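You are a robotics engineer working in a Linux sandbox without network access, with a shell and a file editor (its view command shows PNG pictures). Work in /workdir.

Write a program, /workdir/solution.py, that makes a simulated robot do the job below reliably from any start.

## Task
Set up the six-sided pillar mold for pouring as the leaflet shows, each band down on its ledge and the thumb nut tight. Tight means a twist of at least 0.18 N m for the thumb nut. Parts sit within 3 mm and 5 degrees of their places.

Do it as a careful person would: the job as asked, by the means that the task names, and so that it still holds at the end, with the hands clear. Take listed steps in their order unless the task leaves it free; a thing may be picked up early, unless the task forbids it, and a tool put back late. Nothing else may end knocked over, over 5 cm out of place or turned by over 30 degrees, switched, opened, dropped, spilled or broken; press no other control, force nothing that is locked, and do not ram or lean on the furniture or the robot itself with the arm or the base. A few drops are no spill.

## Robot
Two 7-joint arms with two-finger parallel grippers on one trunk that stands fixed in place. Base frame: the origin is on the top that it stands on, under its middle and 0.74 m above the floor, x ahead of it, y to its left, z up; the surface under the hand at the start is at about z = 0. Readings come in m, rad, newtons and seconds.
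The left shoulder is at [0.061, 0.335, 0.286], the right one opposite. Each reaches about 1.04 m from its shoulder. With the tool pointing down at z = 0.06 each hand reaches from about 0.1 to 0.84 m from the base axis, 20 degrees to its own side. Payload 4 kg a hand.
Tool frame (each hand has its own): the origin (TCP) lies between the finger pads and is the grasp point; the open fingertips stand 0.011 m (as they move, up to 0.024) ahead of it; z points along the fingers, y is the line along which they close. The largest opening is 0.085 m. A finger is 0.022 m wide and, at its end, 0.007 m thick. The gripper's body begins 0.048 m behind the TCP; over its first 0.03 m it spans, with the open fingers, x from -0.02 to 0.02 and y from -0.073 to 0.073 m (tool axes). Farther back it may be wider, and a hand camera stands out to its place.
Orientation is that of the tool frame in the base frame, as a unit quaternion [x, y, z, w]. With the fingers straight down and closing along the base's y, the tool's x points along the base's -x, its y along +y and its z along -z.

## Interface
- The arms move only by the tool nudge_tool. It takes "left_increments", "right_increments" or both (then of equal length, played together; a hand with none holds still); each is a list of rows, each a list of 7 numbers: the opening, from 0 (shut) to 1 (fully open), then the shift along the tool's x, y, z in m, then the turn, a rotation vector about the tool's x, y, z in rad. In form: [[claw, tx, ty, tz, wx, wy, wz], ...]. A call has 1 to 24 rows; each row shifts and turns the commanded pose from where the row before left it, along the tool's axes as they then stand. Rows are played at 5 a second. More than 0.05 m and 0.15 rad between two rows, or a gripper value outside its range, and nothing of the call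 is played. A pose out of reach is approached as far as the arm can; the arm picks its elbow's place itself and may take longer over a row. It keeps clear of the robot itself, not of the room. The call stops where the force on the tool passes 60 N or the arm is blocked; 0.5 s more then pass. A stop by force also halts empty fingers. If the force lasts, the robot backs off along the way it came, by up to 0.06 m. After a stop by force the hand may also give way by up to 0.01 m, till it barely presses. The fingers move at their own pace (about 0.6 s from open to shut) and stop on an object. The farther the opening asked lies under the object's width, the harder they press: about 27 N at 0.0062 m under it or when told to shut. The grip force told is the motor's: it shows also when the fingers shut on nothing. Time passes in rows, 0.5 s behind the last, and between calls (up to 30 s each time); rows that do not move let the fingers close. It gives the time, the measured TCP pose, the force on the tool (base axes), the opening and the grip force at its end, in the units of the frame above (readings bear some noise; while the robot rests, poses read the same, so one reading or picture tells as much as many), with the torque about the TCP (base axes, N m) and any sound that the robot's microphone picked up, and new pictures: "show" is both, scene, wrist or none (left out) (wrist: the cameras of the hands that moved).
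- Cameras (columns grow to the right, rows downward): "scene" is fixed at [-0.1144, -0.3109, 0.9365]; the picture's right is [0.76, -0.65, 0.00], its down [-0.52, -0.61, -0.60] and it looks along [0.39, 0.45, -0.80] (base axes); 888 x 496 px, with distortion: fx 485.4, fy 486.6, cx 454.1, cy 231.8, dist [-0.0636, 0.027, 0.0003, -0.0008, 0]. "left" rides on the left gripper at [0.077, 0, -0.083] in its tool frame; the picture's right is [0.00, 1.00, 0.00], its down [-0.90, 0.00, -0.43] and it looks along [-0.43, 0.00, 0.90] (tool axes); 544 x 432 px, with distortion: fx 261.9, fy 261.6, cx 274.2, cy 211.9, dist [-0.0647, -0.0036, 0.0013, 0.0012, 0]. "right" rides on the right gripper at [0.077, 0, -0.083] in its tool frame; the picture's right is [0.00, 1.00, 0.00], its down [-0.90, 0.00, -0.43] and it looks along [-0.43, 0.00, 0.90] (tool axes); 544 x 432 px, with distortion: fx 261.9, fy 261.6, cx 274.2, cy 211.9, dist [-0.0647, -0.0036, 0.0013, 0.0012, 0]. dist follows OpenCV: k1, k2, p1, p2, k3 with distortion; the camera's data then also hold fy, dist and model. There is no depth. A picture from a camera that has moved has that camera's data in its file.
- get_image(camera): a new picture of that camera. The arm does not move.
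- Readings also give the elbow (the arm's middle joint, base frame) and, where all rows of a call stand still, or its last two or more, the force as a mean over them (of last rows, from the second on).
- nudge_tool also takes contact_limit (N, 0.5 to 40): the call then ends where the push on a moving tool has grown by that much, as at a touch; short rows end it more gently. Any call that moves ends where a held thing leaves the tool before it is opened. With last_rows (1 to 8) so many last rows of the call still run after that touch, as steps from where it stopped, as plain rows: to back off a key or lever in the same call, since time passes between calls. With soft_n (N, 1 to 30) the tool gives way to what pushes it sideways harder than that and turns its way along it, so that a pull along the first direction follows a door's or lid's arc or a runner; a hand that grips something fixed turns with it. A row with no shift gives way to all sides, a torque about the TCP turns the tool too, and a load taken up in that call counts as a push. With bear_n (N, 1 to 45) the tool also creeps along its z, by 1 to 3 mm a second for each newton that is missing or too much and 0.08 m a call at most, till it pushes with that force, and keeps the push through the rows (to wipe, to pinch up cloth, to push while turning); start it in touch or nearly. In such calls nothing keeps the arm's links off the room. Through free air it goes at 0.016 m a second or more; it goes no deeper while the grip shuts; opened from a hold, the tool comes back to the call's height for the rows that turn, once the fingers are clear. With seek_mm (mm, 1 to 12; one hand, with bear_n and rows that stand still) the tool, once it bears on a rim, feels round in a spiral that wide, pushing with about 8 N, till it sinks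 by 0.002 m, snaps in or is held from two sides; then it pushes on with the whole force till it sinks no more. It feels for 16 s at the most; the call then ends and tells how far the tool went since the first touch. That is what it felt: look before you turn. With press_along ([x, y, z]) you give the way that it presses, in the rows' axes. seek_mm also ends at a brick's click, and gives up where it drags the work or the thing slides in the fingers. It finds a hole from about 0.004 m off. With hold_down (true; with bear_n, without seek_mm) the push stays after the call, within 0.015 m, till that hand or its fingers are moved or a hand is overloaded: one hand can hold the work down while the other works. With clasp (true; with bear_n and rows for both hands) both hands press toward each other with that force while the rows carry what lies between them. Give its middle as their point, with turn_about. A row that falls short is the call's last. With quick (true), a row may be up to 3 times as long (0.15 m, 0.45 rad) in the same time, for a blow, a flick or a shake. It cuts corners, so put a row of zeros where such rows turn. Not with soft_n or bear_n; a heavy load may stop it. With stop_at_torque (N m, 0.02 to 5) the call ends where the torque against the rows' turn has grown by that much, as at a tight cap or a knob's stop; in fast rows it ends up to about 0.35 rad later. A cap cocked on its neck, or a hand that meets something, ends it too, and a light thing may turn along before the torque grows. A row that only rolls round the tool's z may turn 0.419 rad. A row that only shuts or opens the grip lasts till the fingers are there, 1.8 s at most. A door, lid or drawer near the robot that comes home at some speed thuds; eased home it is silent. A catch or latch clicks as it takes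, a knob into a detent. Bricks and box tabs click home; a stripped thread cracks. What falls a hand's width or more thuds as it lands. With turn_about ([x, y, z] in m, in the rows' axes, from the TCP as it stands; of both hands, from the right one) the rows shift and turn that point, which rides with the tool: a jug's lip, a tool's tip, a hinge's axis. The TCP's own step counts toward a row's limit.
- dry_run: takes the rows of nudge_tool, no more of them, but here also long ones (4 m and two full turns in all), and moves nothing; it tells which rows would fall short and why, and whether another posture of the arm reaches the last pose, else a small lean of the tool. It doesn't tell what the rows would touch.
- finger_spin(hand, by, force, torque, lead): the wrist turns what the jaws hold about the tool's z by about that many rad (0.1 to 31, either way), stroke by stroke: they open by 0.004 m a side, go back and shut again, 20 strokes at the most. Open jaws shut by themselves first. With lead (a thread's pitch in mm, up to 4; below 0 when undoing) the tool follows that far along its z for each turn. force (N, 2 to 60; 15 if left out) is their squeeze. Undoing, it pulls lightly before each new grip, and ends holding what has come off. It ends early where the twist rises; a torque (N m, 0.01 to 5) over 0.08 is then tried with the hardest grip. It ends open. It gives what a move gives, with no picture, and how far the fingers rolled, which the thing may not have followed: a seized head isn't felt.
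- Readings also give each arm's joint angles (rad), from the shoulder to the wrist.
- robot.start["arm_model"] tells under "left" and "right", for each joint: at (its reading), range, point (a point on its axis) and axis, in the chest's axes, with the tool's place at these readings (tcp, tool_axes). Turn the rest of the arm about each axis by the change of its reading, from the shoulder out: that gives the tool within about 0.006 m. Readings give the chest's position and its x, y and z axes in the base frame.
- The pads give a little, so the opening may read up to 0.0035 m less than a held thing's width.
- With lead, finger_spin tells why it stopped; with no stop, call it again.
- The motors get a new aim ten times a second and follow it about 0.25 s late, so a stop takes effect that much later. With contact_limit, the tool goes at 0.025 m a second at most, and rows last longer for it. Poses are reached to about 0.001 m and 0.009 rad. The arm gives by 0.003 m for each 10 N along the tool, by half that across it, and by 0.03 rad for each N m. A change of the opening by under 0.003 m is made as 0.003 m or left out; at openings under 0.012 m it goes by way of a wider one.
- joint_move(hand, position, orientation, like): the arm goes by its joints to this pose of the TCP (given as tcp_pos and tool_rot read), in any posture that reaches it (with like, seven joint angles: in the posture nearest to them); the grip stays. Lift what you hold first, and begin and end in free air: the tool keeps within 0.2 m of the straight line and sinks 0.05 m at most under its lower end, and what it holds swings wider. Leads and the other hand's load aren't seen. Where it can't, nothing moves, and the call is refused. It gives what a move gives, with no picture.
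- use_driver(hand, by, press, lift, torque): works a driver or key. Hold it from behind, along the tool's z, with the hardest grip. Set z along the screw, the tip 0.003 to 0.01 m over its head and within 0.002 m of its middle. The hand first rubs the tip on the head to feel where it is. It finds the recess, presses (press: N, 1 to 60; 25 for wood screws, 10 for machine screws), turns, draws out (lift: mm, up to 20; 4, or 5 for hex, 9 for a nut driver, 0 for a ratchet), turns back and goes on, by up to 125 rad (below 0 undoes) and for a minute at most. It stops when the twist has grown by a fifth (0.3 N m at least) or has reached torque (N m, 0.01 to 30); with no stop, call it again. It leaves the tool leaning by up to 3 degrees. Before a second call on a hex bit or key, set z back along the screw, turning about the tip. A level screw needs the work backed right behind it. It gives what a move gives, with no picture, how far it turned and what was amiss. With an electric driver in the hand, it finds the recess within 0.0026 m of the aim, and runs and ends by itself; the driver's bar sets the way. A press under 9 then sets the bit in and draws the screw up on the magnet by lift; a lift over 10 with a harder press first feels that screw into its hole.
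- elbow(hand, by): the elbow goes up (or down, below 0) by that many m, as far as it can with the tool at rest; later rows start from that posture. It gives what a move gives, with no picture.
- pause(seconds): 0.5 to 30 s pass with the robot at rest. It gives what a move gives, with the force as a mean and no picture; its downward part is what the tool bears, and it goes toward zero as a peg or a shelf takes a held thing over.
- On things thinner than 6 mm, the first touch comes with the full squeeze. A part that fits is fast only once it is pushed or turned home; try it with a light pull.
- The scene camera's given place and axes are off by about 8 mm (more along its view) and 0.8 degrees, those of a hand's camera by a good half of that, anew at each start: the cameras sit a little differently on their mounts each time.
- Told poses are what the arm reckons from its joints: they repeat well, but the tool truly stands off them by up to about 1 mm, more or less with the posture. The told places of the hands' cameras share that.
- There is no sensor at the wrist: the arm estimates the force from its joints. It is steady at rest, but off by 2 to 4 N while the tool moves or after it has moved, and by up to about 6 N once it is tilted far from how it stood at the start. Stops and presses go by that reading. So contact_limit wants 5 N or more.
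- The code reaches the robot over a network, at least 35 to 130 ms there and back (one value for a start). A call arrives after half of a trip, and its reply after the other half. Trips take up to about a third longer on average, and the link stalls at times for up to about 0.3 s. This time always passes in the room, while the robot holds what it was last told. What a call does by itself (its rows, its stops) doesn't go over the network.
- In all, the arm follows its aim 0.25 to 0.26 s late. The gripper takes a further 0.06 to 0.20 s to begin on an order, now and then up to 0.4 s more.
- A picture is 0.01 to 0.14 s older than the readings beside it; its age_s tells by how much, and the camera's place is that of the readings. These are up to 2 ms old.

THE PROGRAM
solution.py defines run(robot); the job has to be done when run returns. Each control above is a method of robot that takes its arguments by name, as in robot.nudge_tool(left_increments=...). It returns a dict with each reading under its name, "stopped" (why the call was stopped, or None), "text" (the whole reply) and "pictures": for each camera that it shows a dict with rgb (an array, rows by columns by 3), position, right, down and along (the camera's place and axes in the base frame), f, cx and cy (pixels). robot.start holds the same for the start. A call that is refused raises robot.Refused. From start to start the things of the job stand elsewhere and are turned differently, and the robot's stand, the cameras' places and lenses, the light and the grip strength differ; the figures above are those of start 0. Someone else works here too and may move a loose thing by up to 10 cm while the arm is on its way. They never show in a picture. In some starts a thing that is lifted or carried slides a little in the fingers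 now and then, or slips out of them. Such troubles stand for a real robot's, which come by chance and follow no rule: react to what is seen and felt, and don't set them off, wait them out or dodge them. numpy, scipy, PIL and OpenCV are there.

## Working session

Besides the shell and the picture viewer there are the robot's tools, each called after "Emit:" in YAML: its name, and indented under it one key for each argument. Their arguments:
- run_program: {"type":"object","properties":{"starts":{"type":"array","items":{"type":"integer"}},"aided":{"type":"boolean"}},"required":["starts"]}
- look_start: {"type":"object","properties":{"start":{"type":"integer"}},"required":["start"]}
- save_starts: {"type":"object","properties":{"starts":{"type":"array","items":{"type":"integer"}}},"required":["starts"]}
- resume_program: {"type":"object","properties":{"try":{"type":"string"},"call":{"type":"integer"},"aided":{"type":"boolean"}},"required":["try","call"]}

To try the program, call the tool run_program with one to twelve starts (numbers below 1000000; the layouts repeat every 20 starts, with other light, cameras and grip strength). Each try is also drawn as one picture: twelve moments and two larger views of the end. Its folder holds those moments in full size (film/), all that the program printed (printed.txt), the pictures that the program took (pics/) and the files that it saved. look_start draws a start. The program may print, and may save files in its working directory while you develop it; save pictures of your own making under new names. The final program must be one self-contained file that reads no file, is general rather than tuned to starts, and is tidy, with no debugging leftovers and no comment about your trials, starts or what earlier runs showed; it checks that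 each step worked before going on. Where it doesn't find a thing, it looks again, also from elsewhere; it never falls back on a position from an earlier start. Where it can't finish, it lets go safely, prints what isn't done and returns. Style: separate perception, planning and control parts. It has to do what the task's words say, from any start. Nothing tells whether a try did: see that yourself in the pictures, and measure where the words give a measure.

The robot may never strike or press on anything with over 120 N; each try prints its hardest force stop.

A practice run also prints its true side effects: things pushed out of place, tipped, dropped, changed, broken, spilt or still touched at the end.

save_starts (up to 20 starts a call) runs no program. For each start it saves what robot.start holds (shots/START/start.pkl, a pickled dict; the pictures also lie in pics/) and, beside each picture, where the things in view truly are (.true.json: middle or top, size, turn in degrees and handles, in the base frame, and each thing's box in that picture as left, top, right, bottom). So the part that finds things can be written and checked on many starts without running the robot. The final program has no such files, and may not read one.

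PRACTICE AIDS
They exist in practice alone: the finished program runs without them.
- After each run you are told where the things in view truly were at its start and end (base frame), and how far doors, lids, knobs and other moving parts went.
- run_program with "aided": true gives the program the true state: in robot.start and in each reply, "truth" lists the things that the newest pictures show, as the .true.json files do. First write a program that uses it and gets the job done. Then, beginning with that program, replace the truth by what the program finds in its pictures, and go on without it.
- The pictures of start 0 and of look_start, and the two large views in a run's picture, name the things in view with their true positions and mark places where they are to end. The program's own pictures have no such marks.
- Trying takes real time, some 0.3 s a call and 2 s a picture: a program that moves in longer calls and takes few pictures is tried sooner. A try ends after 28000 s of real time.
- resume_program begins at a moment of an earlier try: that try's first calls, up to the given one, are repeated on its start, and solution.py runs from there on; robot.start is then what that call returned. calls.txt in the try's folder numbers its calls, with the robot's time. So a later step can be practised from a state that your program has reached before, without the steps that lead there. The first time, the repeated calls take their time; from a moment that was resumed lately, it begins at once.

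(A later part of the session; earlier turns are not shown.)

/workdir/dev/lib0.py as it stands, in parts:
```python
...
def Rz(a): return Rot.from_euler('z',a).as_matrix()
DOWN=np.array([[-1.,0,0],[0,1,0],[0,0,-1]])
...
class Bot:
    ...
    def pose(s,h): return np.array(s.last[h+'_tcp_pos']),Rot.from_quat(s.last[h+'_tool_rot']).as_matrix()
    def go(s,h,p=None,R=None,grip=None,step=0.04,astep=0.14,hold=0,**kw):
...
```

Emit:
run_program:
  starts: [5]
  aided: true

```text
start 5: the program ran to its end; ended at 81 s after 66 calls; force stops 0; side effects: none; picture: runs/003_start5/film.png
truly, at the start (base frame, m): mold foot middle [0.176, -0.157, 0.015], turned 30.0 degrees; wick pin middle [0.453, -0.04, 0.064], turned 71.0 degrees; mold seal middle [0.343, 0.035, 0.012], turned -110.0 degrees; mold half middle [0.438, -0.186, 0.055], turned -19.0 degrees; mold half middle [0.285, 0.133, 0.055], turned -31.0 degrees; wide band middle [0.675, 0.06, 0.008], turned 132.0 degrees; narrow band middle [0.558, 0.03, 0.008], turned -21.0 degrees; centering cap middle [0.558, -0.123, 0.008], turned 50.0 degrees; thumb nut middle [0.784, -0.09, 0.01], turned 16.0 degrees; leaflet middle [0.535, 0.276, 0.133], turned 0.0 degrees
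truly, at the end (base frame, m): mold foot middle [0.176, -0.157, 0.015], turned 30.0 degrees; wick pin middle [0.453, -0.04, 0.064], turned 71.0 degrees; mold seal middle [0.343, 0.035, 0.012], turned -110.0 degrees; mold half middle [0.438, -0.186, 0.055], turned -19.0 degrees; mold half middle [0.285, 0.133, 0.055], turned -31.0 degrees; wide band middle [0.675, 0.06, 0.008], turned 132.0 degrees; narrow band middle [0.558, 0.03, 0.008], turned -21.0 degrees; centering cap middle [0.558, -0.123, 0.008], turned 50.0 degrees; thumb nut middle [0.784, -0.09, 0.01], turned 16.0 degrees; leaflet middle [0.535, 0.276, 0.133], turned 0.0 degrees
, -0.7, 1.2] op 0.0852 0.0
right t 28.6 err [ 0.1 -0.3 -0.5] [-0.01  0.09 -0.11] F [0.0, 1.3, 2.0] op 0.0852 0.2
right t 31.3 err [-0.2  0.2  0.1] [ 0.02 -0.43  0.37] F [-0.4, -0.4, 1.0] op 0.0852 0.0
right t 33.4 err [ 0.   0.3 -0.1] [-0.24  0.34 -0.16] F [0.1, 0.8, 1.0] op 0.0852 0.1
right t 34.5 err [ 0.1 -0.3  0. ] [ 0.28 -0.07  0.19] F [0.0, 1.3, 1.3] op 0.0852 0.0
right t 38.1 err [ 0.3 -0.3 -0.3] [-0.13  0.09 -0.1 ] F [0.4, 0.7, 3.0] op 0.0852 0.0
right t 39.1 err [-0.   0.5 -0.1] [0.13 0.09 0.1 ] F [-1.2, -2.0, 2.1] op 0.0852 0.0
right t 41.1 err [-0.2 -0.4  0.2] [0.11 0.04 0.03] F [0.2, -0.3, 0.0] op 0.0852 0.1
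right t 42.1 err [ 0.3 -0.1 -0.2] [ 0.03  0.11 -0.11] F [-1.2, -0.6, 0.3] op 0.0852 0.1
right t 43.9 err [-1.2 -0.4 -0.6] [ 0.14 -0.94  0.22] F [-4.4, -2.9, 3.8] op 0.0852 0.6
right t 45.3 err [-0.4  0.2 31.2] [-0.35  0.44 -0.08] F [-0.2, 0.7, 2.8] op 0.0852 0.2
right t 49.1 err [ 0.6 -0.7  0.5] [ 0.2   0.26 -0.3 ] F [-0.1, -1.7, 0.7] op 0.0852 0.1
right t 51.0 err [-1.   1.6 -0.5] [-0.21 -0.33  0.25] F [-0.8, -0.7, 0.3] op 0.0852 0.0
right t 52.5 err [-0.1 -1.1  0.4] [ 0.15  0.32 -0.07] F [0.4, -0.7, -0.3] op 0.0852 0.0
right t 54.2 err [-99.6 -25.9   0.5] [ 18.32  -8.69 -16.88] F [-28.0, -28.6, -3.8] op 0.0852 0.0
right t 55.0 err [-99.1 -24.5 155. ] [ 18.73  -8.57 -16.57] F [-28.1, -29.3, -3.6] op 0.0852 0.0
right t 56.7 err [14.2 -1.9 -4.7] [-2.75  2.33 -2.92] F [0.7, 1.7, 3.3] op 0.0852 0.0
right t 58.9 err [-0.9  0.  -1.1] [-0.09 -0.2  -0.21] F [-2.7, 1.9, 1.5] op 0.0852 0.0
right t 61.0 err [-42.6 -26.6  -1. ] [14.9  -0.13 -1.29] F [0.6, -1.1, 0.6] op 0.0852 0.0
right t 62.6 err [-41.6 -25.6 141.7] [14.17 -0.05 -1.3 ] F [-2.0, 0.1, -0.1] op 0.0852 0.0
right t 64.7 err [0.7 1.  1.8] [ 0.24 -0.28  0.1 ] F [-0.5, 0.9, 1.2] op 0.0852 0.1
right t 66.2 err [-0.3 -0.9 -2.3] [-0.43  0.28 -0.1 ] F [-0.6, 1.2, 1.4] op 0.0852 0.1
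right t 67.8 err [ 0.2 -0.4  0. ] [ 0.46 -0.01 -0.08] F [-1.0, 0.6, 0.3] op 0.0852 0.0
right t 69.9 err [ 0.1 -0.2  0.7] [-0.36  0.    0.  ] F [-1.2, -0.5, 1.7] op 0.0852 0.0
right t 72.6 err [-0.5  1.3 -0.8] [0.08 0.04 0.18] F [0.4, 2.5, 1.9] op 0.0852 0.1
right t 74.3 err [-0.3 -0.3  0.6] [-0.02 -0.14 -0.12] F [0.5, -0.3, 0.6] op 0.0852 0.1
right t 76.8 err [-113.9   -2.8   -1.4] [ 12.25 -12.63  34.22] F [-1.7, -0.3, 0.6] op 0.0852 0.1
right t 78.6 err [-112.3   -3.   146.5] [ 12.29 -12.64  33.48] F [-0.5, -0.6, 0.2] op 0.0852 0.1
right t 81.3 err [-0.3 -0.6 -0.3] [-0.11  0.07 -0.04] F [0.8, -0.8, 0.1] op 0.0852 0.0
```

```bash
cd /workdir; cat runs/003_start5/printed.txt | cut -c1-150 | head -30; python3 - <<'E'
import pickle,numpy as np,cv2
S=pickle.load(open('/workdir/runs/003_start5/shots.pkl','rb'))
print([s['tag'] for s in S])
def g(i): 
    im=(255*(S[i]['rgb'][:,:,::-1]/255.)**0.75).astype(np.uint8)
    return cv2.resize(im[0:290,122:422],None,fx=2,fy=2,interpolation=cv2.INTER_CUBIC)
cv2.imwrite('view/p0.png',np.vstack([np.hstack([g(i) for i in r]) for r in [(3,4,5),(6,7,8),(9,10,11)]]))
cv2.imwrite('view/p1.png',np.vstack([np.hstack([g(i) for i in r]) for r in [(0,1,2),(12,13,14),(15,16,17)]]))
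cv2.imwrite('view/p2.png',np.vstack([np.hstack([g(i) for i in r]) for r in [(18,19,20),(21,22,23)]]))
E
```

```text
right t 1.5 err [-0.9  0.4 -0.3] [-0.   -0.    0.11] F [1.4, -0.7, 4.9] op 0.0852 0.0
right t 3.7 err [ 0.4 -0.4  0.1] [-0.14 -0.13 -0.22] F [0.9, -1.0, 2.6] op 0.0852 0.0
right t 5.1 err [-0.9  0.4 -0.1] [0.24 0.21 0.09] F [1.1, -1.3, 2.1] op 0.0852 0.0
right t 6.7 err [ 17.8   0.3 -12.9] [ 0.13 12.54 -0.09] F [-2.2, 1.9, -0.3] op 0.0852 0.1
right t 7.9 err [ 26.6 -15.3 -11.9] [ -6.61  11.45 -58.35] F [1.1, -0.4, -1.2] op 0.0852 0.0
right t 9.5 err [-1.  -0.8 -0.8] [ 0.   -0.23 -0.  ] F [1.3, 0.9, -0.4] op 0.0852 0.1
right t 11.7 err [1.  0.8 0. ] [0.02 0.09 0.23] F [0.9, 0.5, 0.7] op 0.0852 0.2
right t 12.7 err [-0.2  0.6  0.2] [-0.1   0.21  0.13] F [0.0, 0.8, 1.3] op 0.0852 0.0
right t 15.2 err [-0.2 -0.8  0.3] [ 0.4  -0.18 -0.1 ] F [0.1, -1.1, -0.3] op 0.0852 0.1
right t 16.7 err [-9.7 15.9  0.3] [-9.000e-02  2.000e-02 -6.178e+01] F [-0.5, -0.6, 0.8] op 0.0852 0.1
right t 17.7 err [-22.   14.3   1.5] [  -0.53   -0.16 -103.11] F [-0.4, 0.8, 0.1] op 0.0852 0.0
right t 22.7 err [0.3 0.4 0.1] [ 0.28  0.05 -0.11] F [-1.5, -0.4, 3.2] op 0.0852 0.0
right t 26.0 err [-0.3 -0.2 -0.2] [-0.1  -0.01  0.03] F [-1.2, -0.7, 1.2] op 0.0852 0.0
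right t 28.6 err [ 0.1 -0.3 -0.5] [-0.01  0.09 -0.11] F [0.0, 1.3, 2.0] op 0.0852 0.2
right t 31.3 err [-0.2  0.2  0.1] [ 0.02 -0.43  0.37] F [-0.4, -0.4, 1.0] op 0.0852 0.0
right t 33.4 err [ 0.   0.3 -0.1] [-0.24  0.34 -0.16] F [0.1, 0.8, 1.0] op 0.0852 0.1
right t 34.5 err [ 0.1 -0.3  0. ] [ 0.28 -0.07  0.19] F [0.0, 1.3, 1.3] op 0.0852 0.0
right t 38.1 err [ 0.3 -0.3 -0.3] [-0.13  0.09 -0.1 ] F [0.4, 0.7, 3.0] op 0.0852 0.0
right t 39.1 err [-0.   0.5 -0.1] [0.13 0.09 0.1 ] F [-1.2, -2.0, 2.1] op 0.0852 0.0
right t 41.1 err [-0.2 -0.4  0.2] [0.11 0.04 0.03] F [0.2, -0.3, 0.0] op 0.0852 0.1
right t 42.1 err [ 0.3 -0.1 -0.2] [ 0.03  0.11 -0.11] F [-1.2, -0.6, 0.3] op 0.0852 0.1
right t 43.9 err [-1.2 -0.4 -0.6] [ 0.14 -0.94  0.22] F [-4.4, -2.9, 3.8] op 0.0852 0.6
right t 45.3 err [-0.4  0.2 31.2] [-0.35  0.44 -0.08] F [-0.2, 0.7, 2.8] op 0.0852 0.2
right t 49.1 err [ 0.6 -0.7  0.5] [ 0.2   0.26 -0.3 ] F [-0.1, -1.7, 0.7] op 0.0852 0.1
right t 51.0 err [-1.   1.6 -0.5] [-0.21 -0.33  0.25] F [-0.8, -0.7, 0.3] op 0.0852 0.0
right t 52.5 err [-0.1 -1.1  0.4] [ 0.15  0.32 -0.07] F [0.4, -0.7, -0.3] op 0.0852 0.0
right t 54.2 err [-99.6 -25.9   0.5] [ 18.32  -8.69 -16.88] F [-28.0, -28.6, -3.8] op 0.0852 0.0
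right t 55.0 err [-99.1 -24.5 155. ] [ 18.73  -8.57 -16.57] F [-28.1, -29.3, -3.6] op 0.0852 0.0
right t 56.7 err [14.2 -1.9 -4.7] [-2.75  2.33 -2.92] F [0.7, 1.7, 3.3] op 0.0852 0.0
right t 58.9 err [-0.9  0.  -1.1] [-0.09 -0.2  -0.21] F [-2.7, 1.9, 1.5] op 0.0852 0.0
['foot', 'foot', 'foot', 'half', 'half', 'half', 'half', 'half', 'half', 'half', 'half', 'half', 'pin', 'pin', 'seal', 'seal', 'seal', 'narrow', 'narrow', 'wide', 'wide', 'cap', 'cap', 'nut', 'nut']
```

View /workdir/view/p0.png

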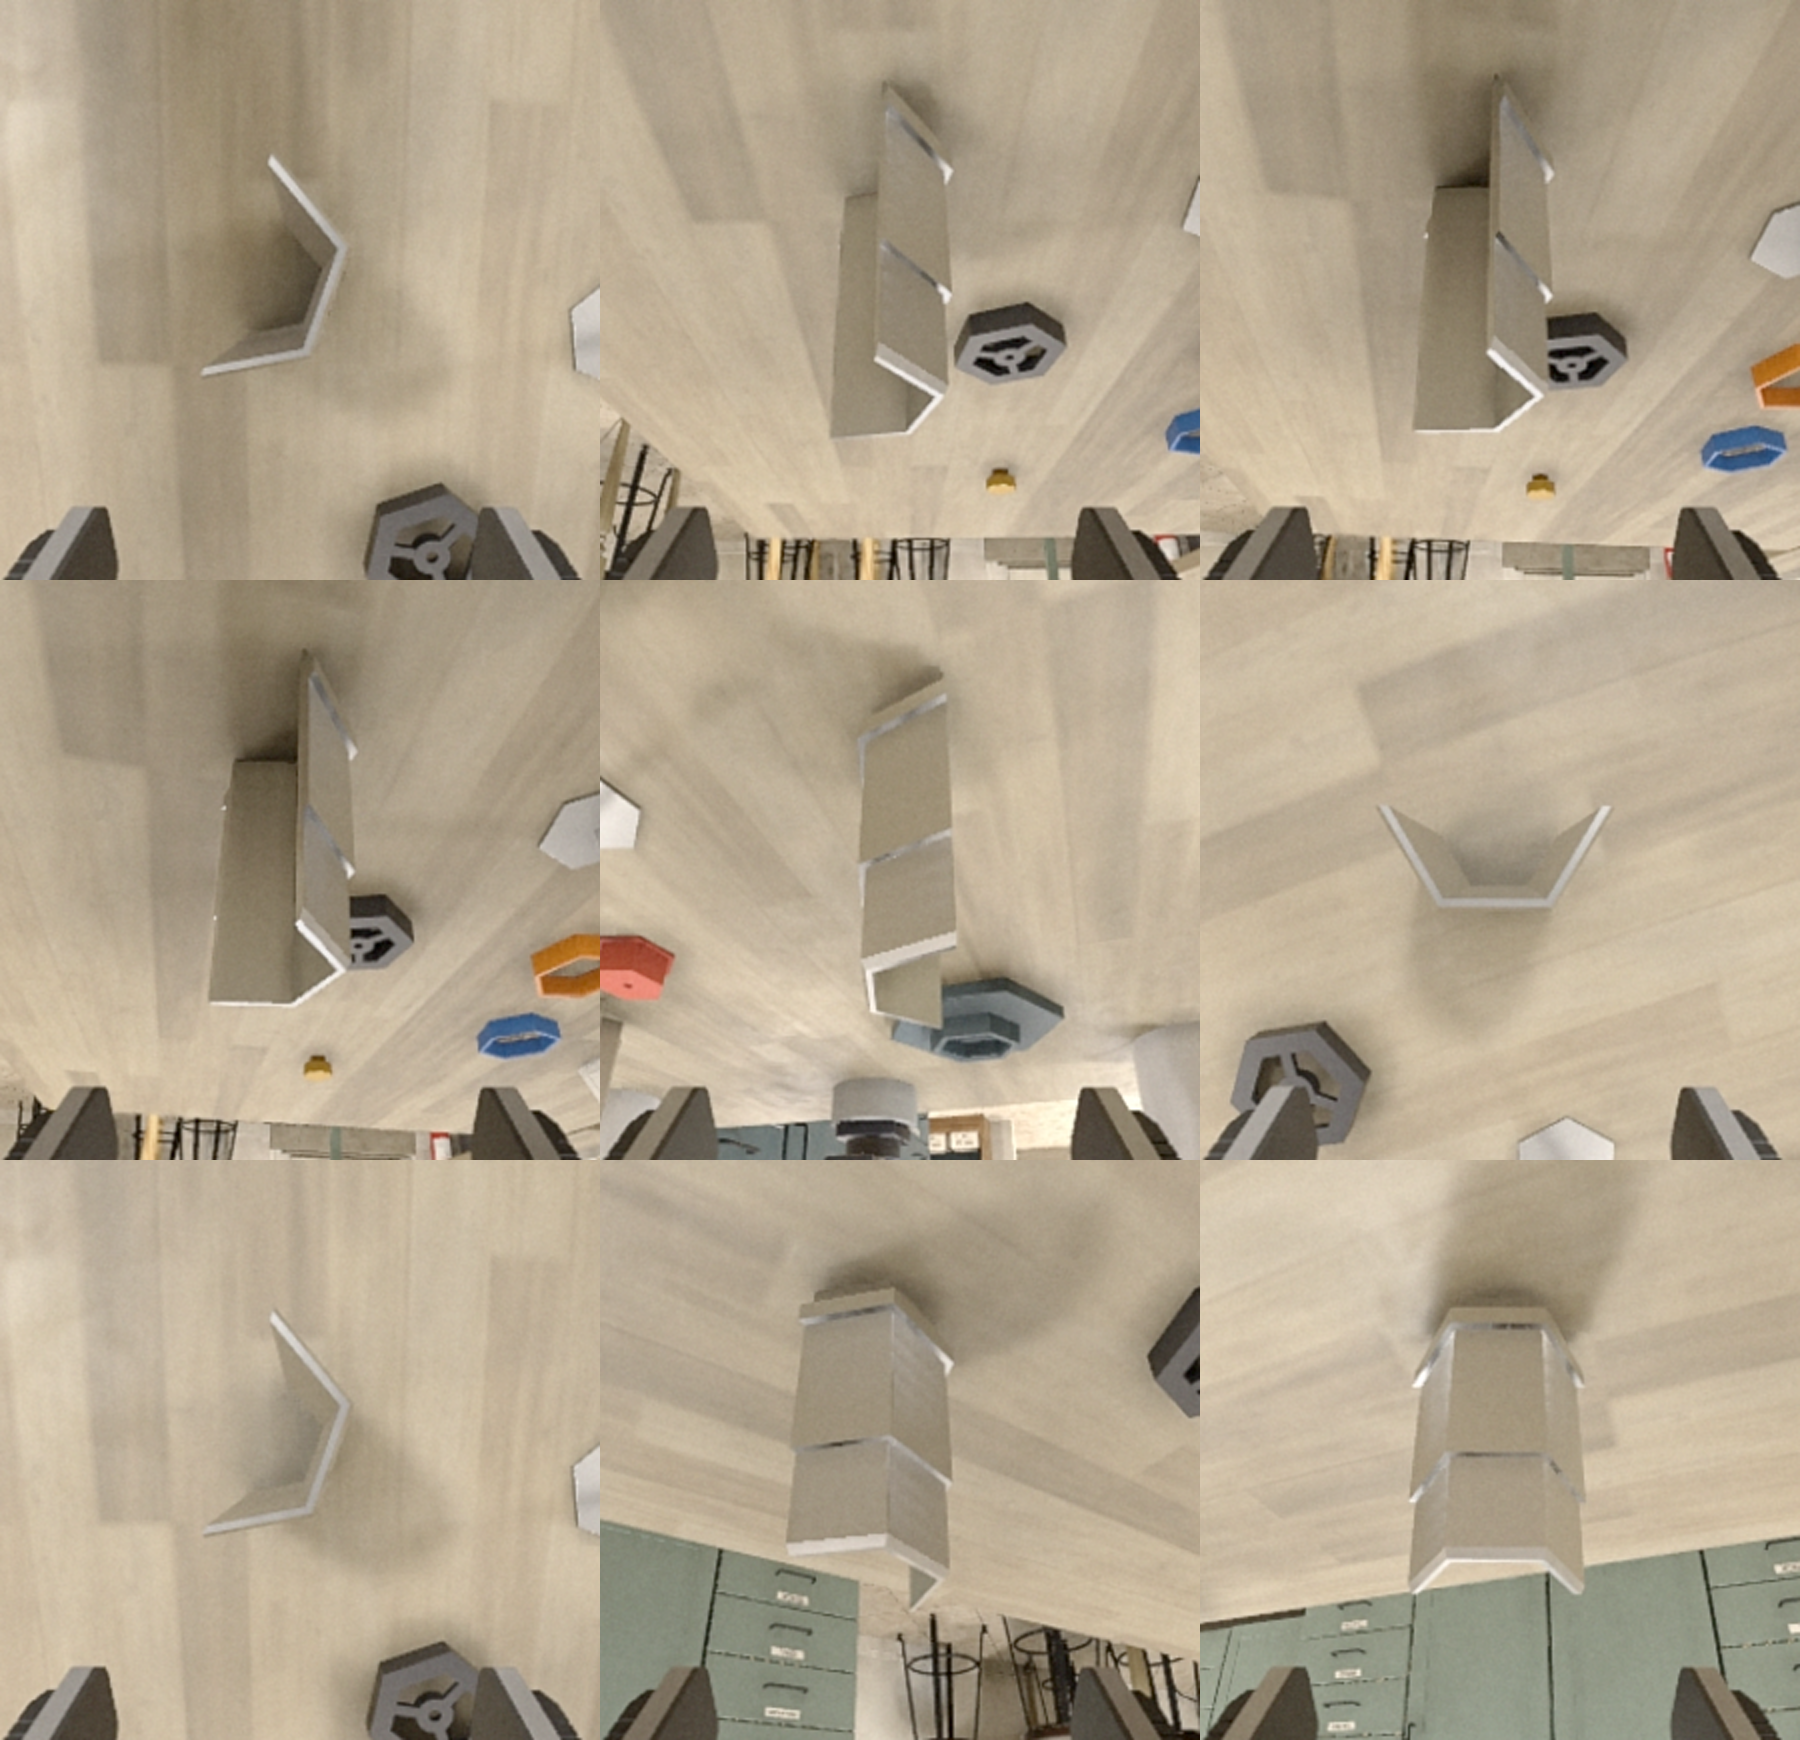

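View /workdir/view/p1.png

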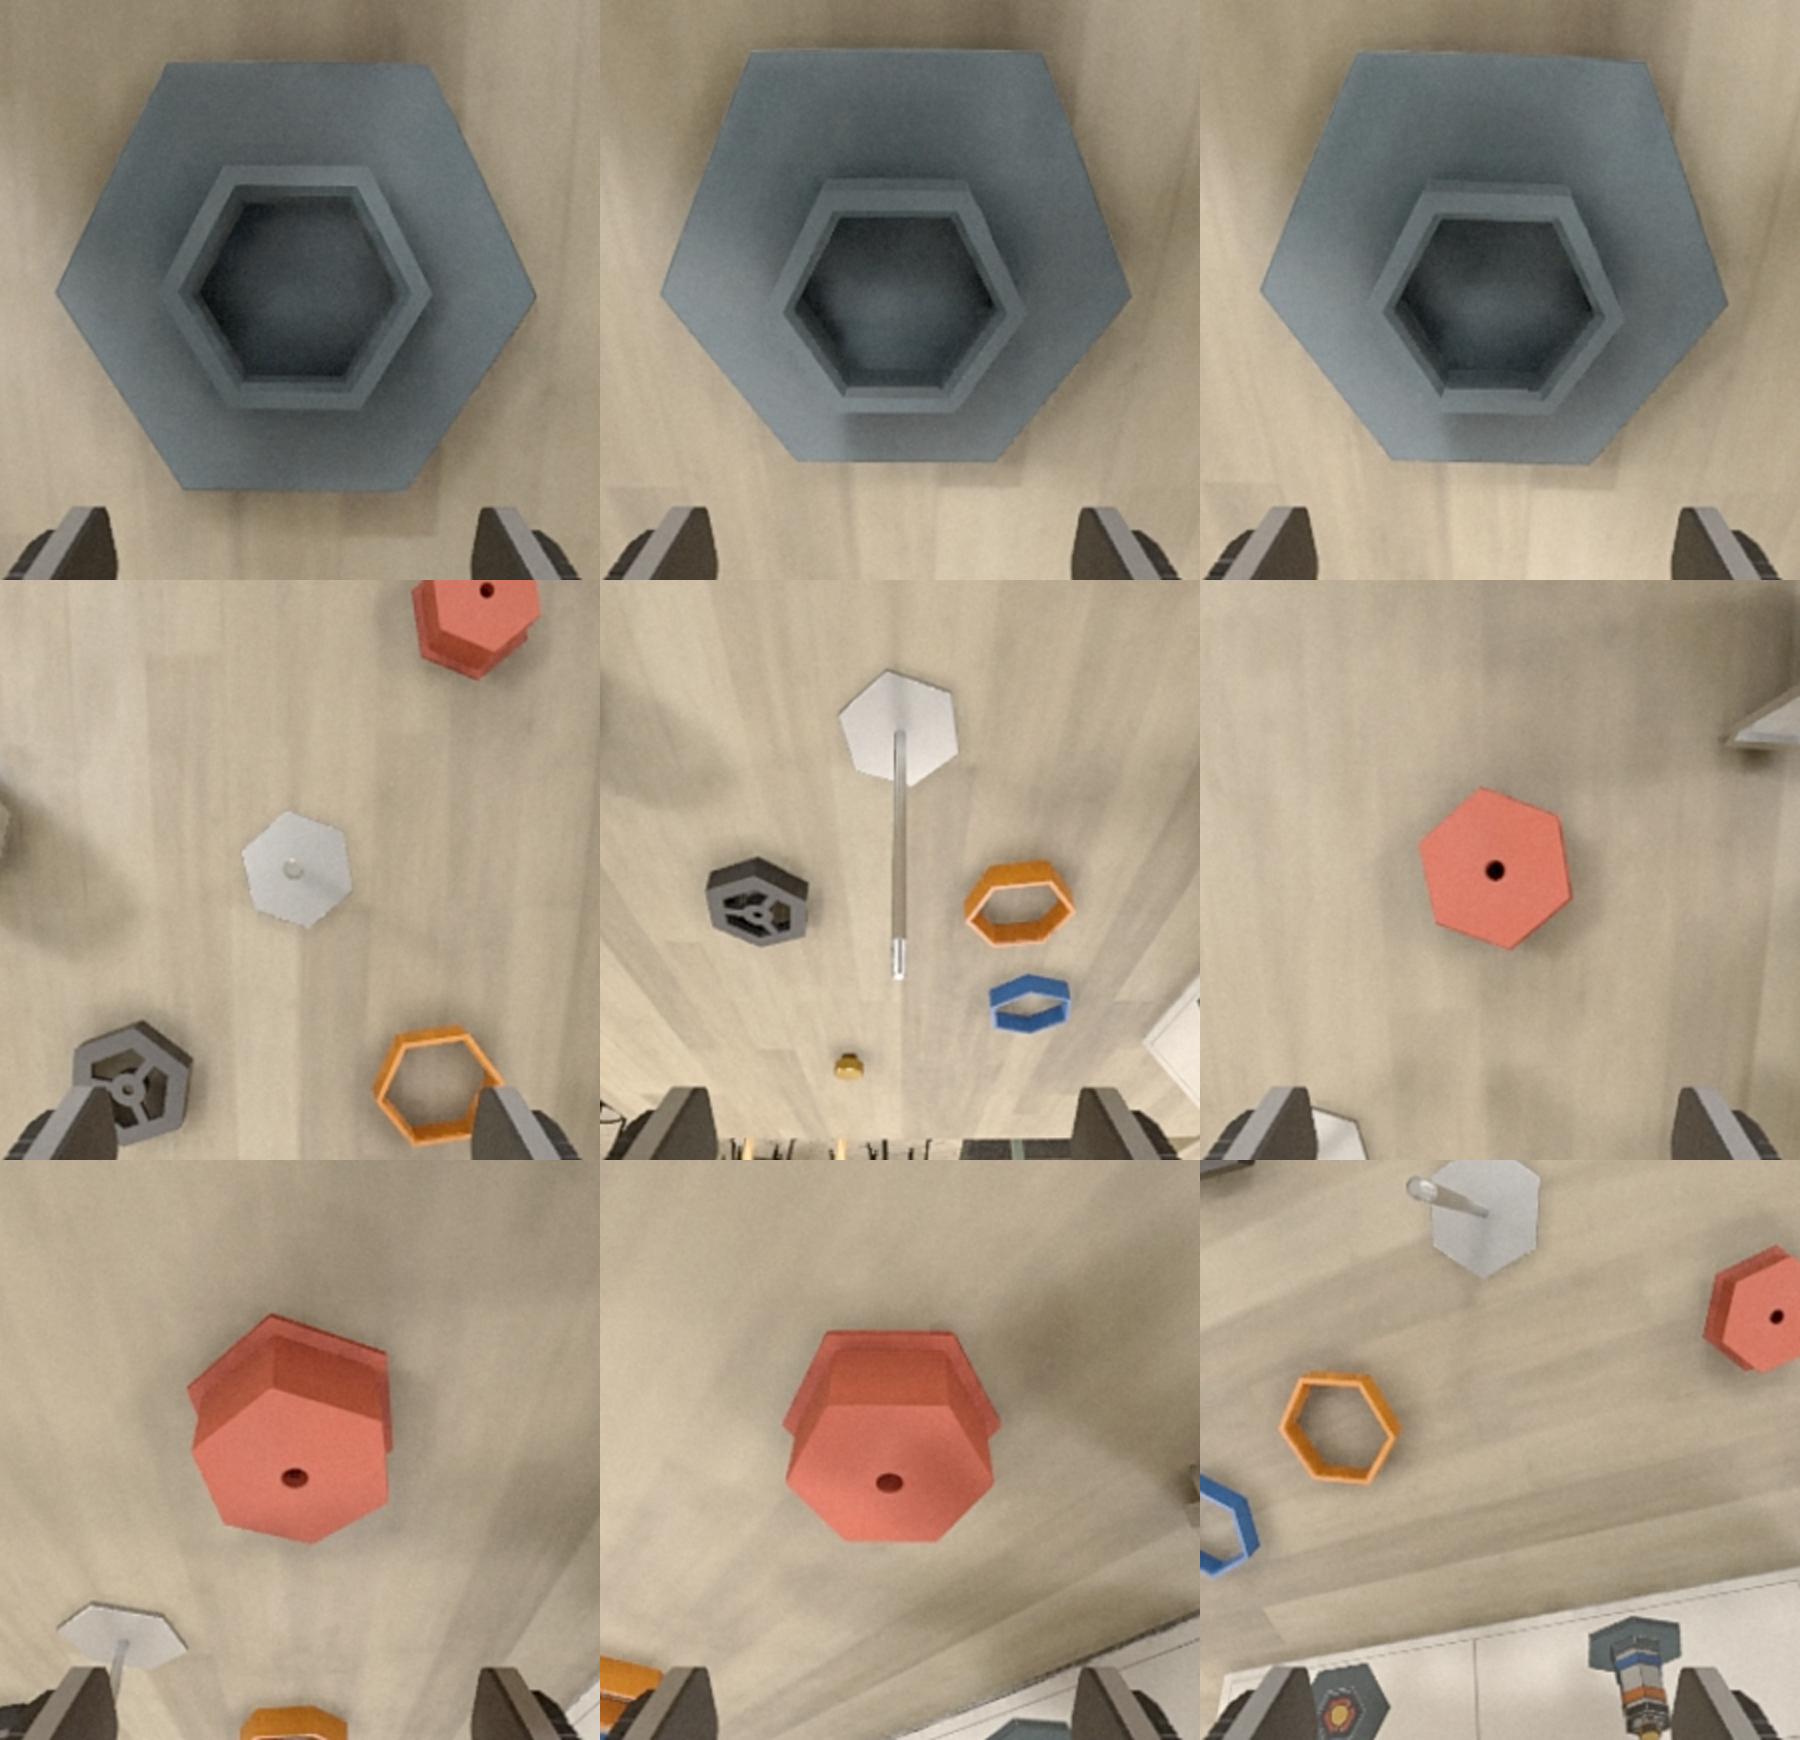

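View /workdir/runs/003_start5/film.png

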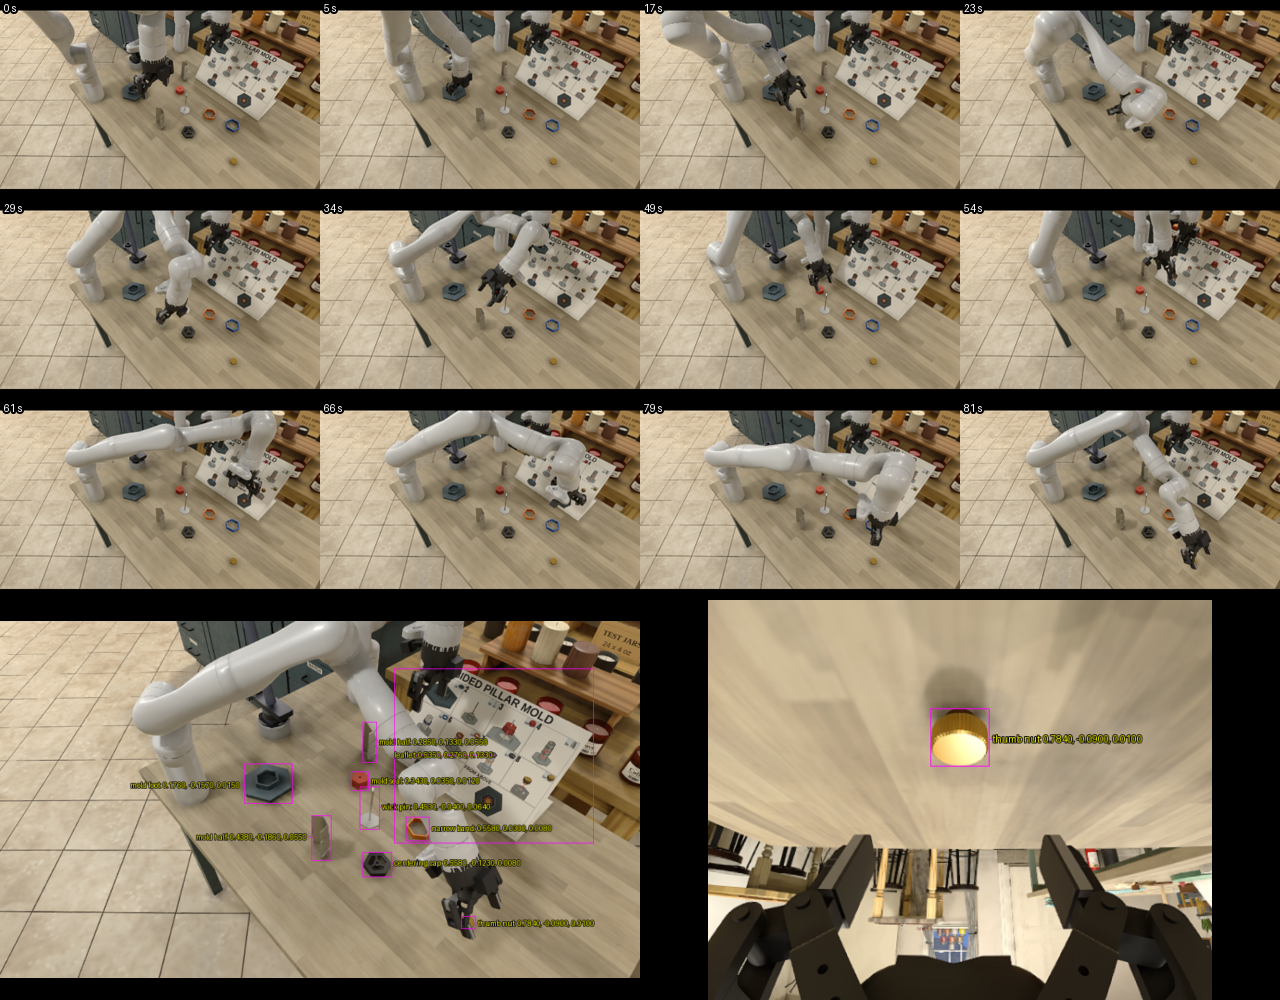

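View /workdir/view/p2.png

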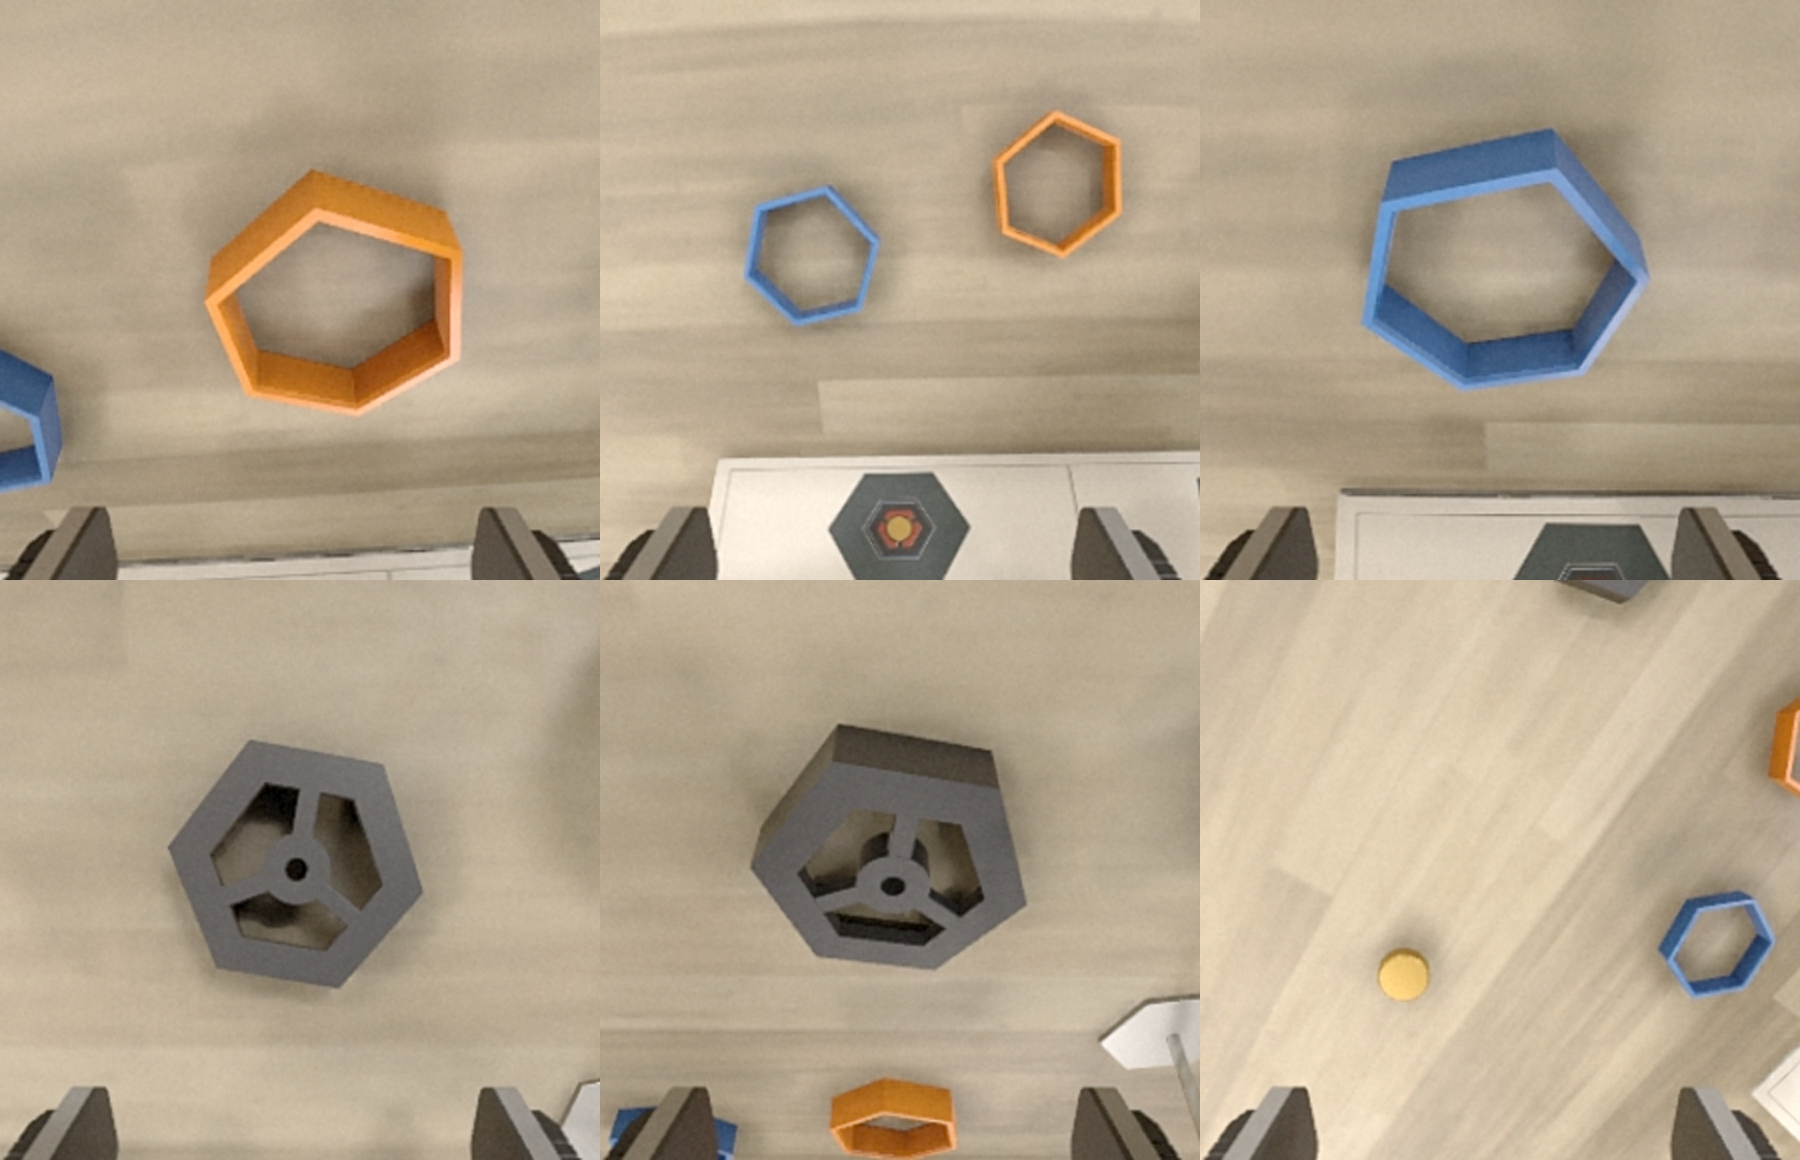

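```bash
cd /workdir; cat dev/lib0.py > solution.py; cat >> solution.py <<'E'
def run(robot):
    b=Bot(robot)
    h='right'
    b.go('left',[0.3,0.45,0.35])
    b.go(h,[0.3,-0.2,0.25],Rz(-1.0)@DOWN)
    p0,R0=b.pose(h)
    def rep(tag):
        p,R=b.pose(h); print(tag,b.last['time_s'],np.round(R0.T@(p-p0)*1000,1),np.round(np.degrees(Rot.from_matrix(R0.T@R).as_rotvec()),2),b.last[h+'_force'])
    def row(*r,n=1):
        b.last=robot.nudge_tool(right_increments=[[1.0,*r]]*n); rep(str(r))
    for i in range(3): row(0,0,0,0,0,0)
    for i in range(5): row(0.0003,0,0,0,0,0)
    for i in range(5): row(-0.0003,0,0,0,0,0)
    for i in range(3): row(0,0.001,0,0,0,0)
    for i in range(3): row(0,-0.001,0,0,0,0)
    for i in range(3): row(0,0,0.001,0,0,0)
    for i in range(3): row(0,0,-0.001,0,0,0)
    for i in range(4): row(0,0,0,0.003,0,0)
    for i in range(4): row(0,0,0,-0.003,0,0)
    for i in range(4): row(0,0,0,0,0.003,0)
    for i in range(4): row(0,0,0,0,-0.003,0)
    for i in range(3):
        row(0.02,0,0,0,0,0); row(0,0,0,0,0,0); row(-0.02,0,0,0,0,0); row(0,0,0,0,0,0)
    for i in range(2):
        row(0,0,0.01,0,0,0,n=5); row(0,0,0,0,0,0,n=3); row(0,0,-0.01,0,0,0,n=5); row(0,0,0,0,0,0,n=3)
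    print(b.last['text'])
    r=robot.dry_run(right_increments=[[1,0,0,0.1,0,0,0],[1,0,0,0,0,0,1.5],[1,0,0,0,0,0,-3.0],[1,0.6,0,0,0,0,0]]); print(r)
    d=R0.T@(np.array([0.087,-0.052,0.25])-p0)
    r=robot.dry_run(right_increments=[[1,*d,0,0,0],[1,0,0,0.1,0,0,0],[1,0,0,0.13,0,0,0]]); print(r)
    d=R0.T@(np.array([0.85,-0.052,0.05])-p0)
    r=robot.dry_run(right_increments=[[1,*d,0,0,0]]); print(r)
E
```

```text
(no output)
```

Emit:
run_program:
  starts: [13]
  aided: true

```text
start 13: the program ran to its end; ended at 57 s after 66 calls; force stops 0; side effects: none; picture: runs/004_start13/film.png
truly, at the start (base frame, m): mold foot middle [0.345, -0.025, 0.015], turned -13.0 degrees; wick pin middle [0.366, 0.098, 0.064], turned -164.0 degrees; mold seal middle [0.255, 0.104, 0.012], turned -140.0 degrees; mold half middle [0.19, 0.003, 0.055], turned 49.0 degrees; mold half middle [0.378, 0.349, 0.055], turned 124.0 degrees; wide band middle [0.187, -0.182, 0.008], turned 82.0 degrees; narrow band middle [0.412, -0.314, 0.008], turned -99.0 degrees; centering cap middle [0.318, -0.172, 0.008], turned -87.0 degrees; thumb nut middle [0.457, -0.221, 0.01], turned -8.0 degrees; leaflet middle [0.592, 0.042, 0.133], turned -88.0 degrees
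truly, at the end (base frame, m): mold foot middle [0.345, -0.025, 0.015], turned -13.0 degrees; wick pin middle [0.366, 0.098, 0.064], turned -164.0 degrees; mold seal middle [0.255, 0.104, 0.012], turned -140.0 degrees; mold half middle [0.19, 0.003, 0.055], turned 49.0 degrees; mold half middle [0.378, 0.349, 0.055], turned 124.0 degrees; wide band middle [0.187, -0.182, 0.008], turned 82.0 degrees; narrow band middle [0.412, -0.314, 0.008], turned -99.0 degrees; centering cap middle [0.318, -0.172, 0.008], turned -87.0 degrees; thumb nut middle [0.457, -0.221, 0.01], turned -8.0 degrees; leaflet middle [0.592, 0.042, 0.133], turned -88.0 degrees
 'wide band', 'centre': [0.187, -0.182, 0.008], 'size': [0.068, 0.059, 0.016], 'yaw': 82.0, 'tilt': 0, 'foot_top_z': [0.0, 0.016]}, {'name': 'narrow band', 'centre': [0.412, -0.314, 0.008], 'size': [0.064, 0.055, 0.016], 'yaw': -99.0, 'tilt': 0, 'foot_top_z': [0.0, 0.016]}, {'name': 'centering cap', 'centre': [0.318, -0.172, 0.008], 'size': [0.065, 0.056, 0.015], 'yaw': -87.0, 'tilt': 0, 'foot_top_z': [0.0, 0.015]}, {'name': 'thumb nut', 'centre': [0.457, -0.221, 0.01], 'size': [0.028, 0.028, 0.02], 'yaw': -8.0, 'tilt': 0, 'foot_top_z': [0.0, 0.02]}, {'name': 'leaflet', 'centre': [0.592, 0.042, 0.133], 'size': [0.42, 0.193, 0.265], 'yaw': -88.0, 'tilt': 0, 'foot_top_z': [0.0, 0.265]}], 'pictures': {}}
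{'stopped': None, 'text': 'right hand would fall short: row 1 (row 1: joint 4 at its end (1 is at the shoulder); short by 0.117 m and 0.0 rad; no clear posture reaches the last pose from here)', 'right hand would fall short': 'row 1 (row 1: joint 4 at its end (1 is at the shoulder); short by 0.117 m and 0.0 rad; no clear posture reaches the last pose from here)', 'truth': [{'name': 'mold foot', 'centre': [0.345, -0.025, 0.015], 'size': [0.143, 0.124, 0.03], 'yaw': -13.0, 'tilt': 0, 'foot_top_z': [0.0, 0.03]}, {'name': 'wick pin', 'centre': [0.366, 0.098, 0.064], 'size': [0.055, 0.047, 0.128], 'yaw': -164.0, 'tilt': 0, 'foot_top_z': [0.0, 0.128]}, {'name': 'mold seal', 'centre': [0.255, 0.104, 0.012], 'size': [0.055, 0.047, 0.024], 'yaw': -140.0, 'tilt': 0, 'foot_top_z': [0.0, 0.024]}, {'name': 'mold half', 'centre': [0.19, 0.003, 0.055], 'size': [0.066, 0.028, 0.11], 'yaw': 49.0, 'tilt': 0, 'foot_top_z': [0.0, 0.11]}, {'name': 'mold half', 'centre': [0.378, 0.349, 0.055], 'size': [0.066, 0.028, 0.11], 'yaw': 124.0, 'tilt': 0, 'foot_top_z': [0.0, 0.11]}, {'name': 'wide band', 'centre': [0.187, -0.182, 0.008], 'size': [0.068, 0.059, 0.016], 'yaw': 82.0, 'tilt': 0, 'foot_top_z': [0.0, 0.016]}, {'name': 'narrow band', 'centre': [0.412, -0.314, 0.008], 'size': [0.064, 0.055, 0.016], 'yaw': -99.0, 'tilt': 0, 'foot_top_z': [0.0, 0.016]}, {'name': 'centering cap', 'centre': [0.318, -0.172, 0.008], 'size': [0.065, 0.056, 0.015], 'yaw': -87.0, 'tilt': 0, 'foot_top_z': [0.0, 0.015]}, {'name': 'thumb nut', 'centre': [0.457, -0.221, 0.01], 'size': [0.028, 0.028, 0.02], 'yaw': -8.0, 'tilt': 0, 'foot_top_z': [0.0, 0.02]}, {'name': 'leaflet', 'centre': [0.592, 0.042, 0.133], 'size': [0.42, 0.193, 0.265], 'yaw': -88.0, 'tilt': 0, 'foot_top_z': [0.0, 0.265]}], 'pictures': {}}
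```

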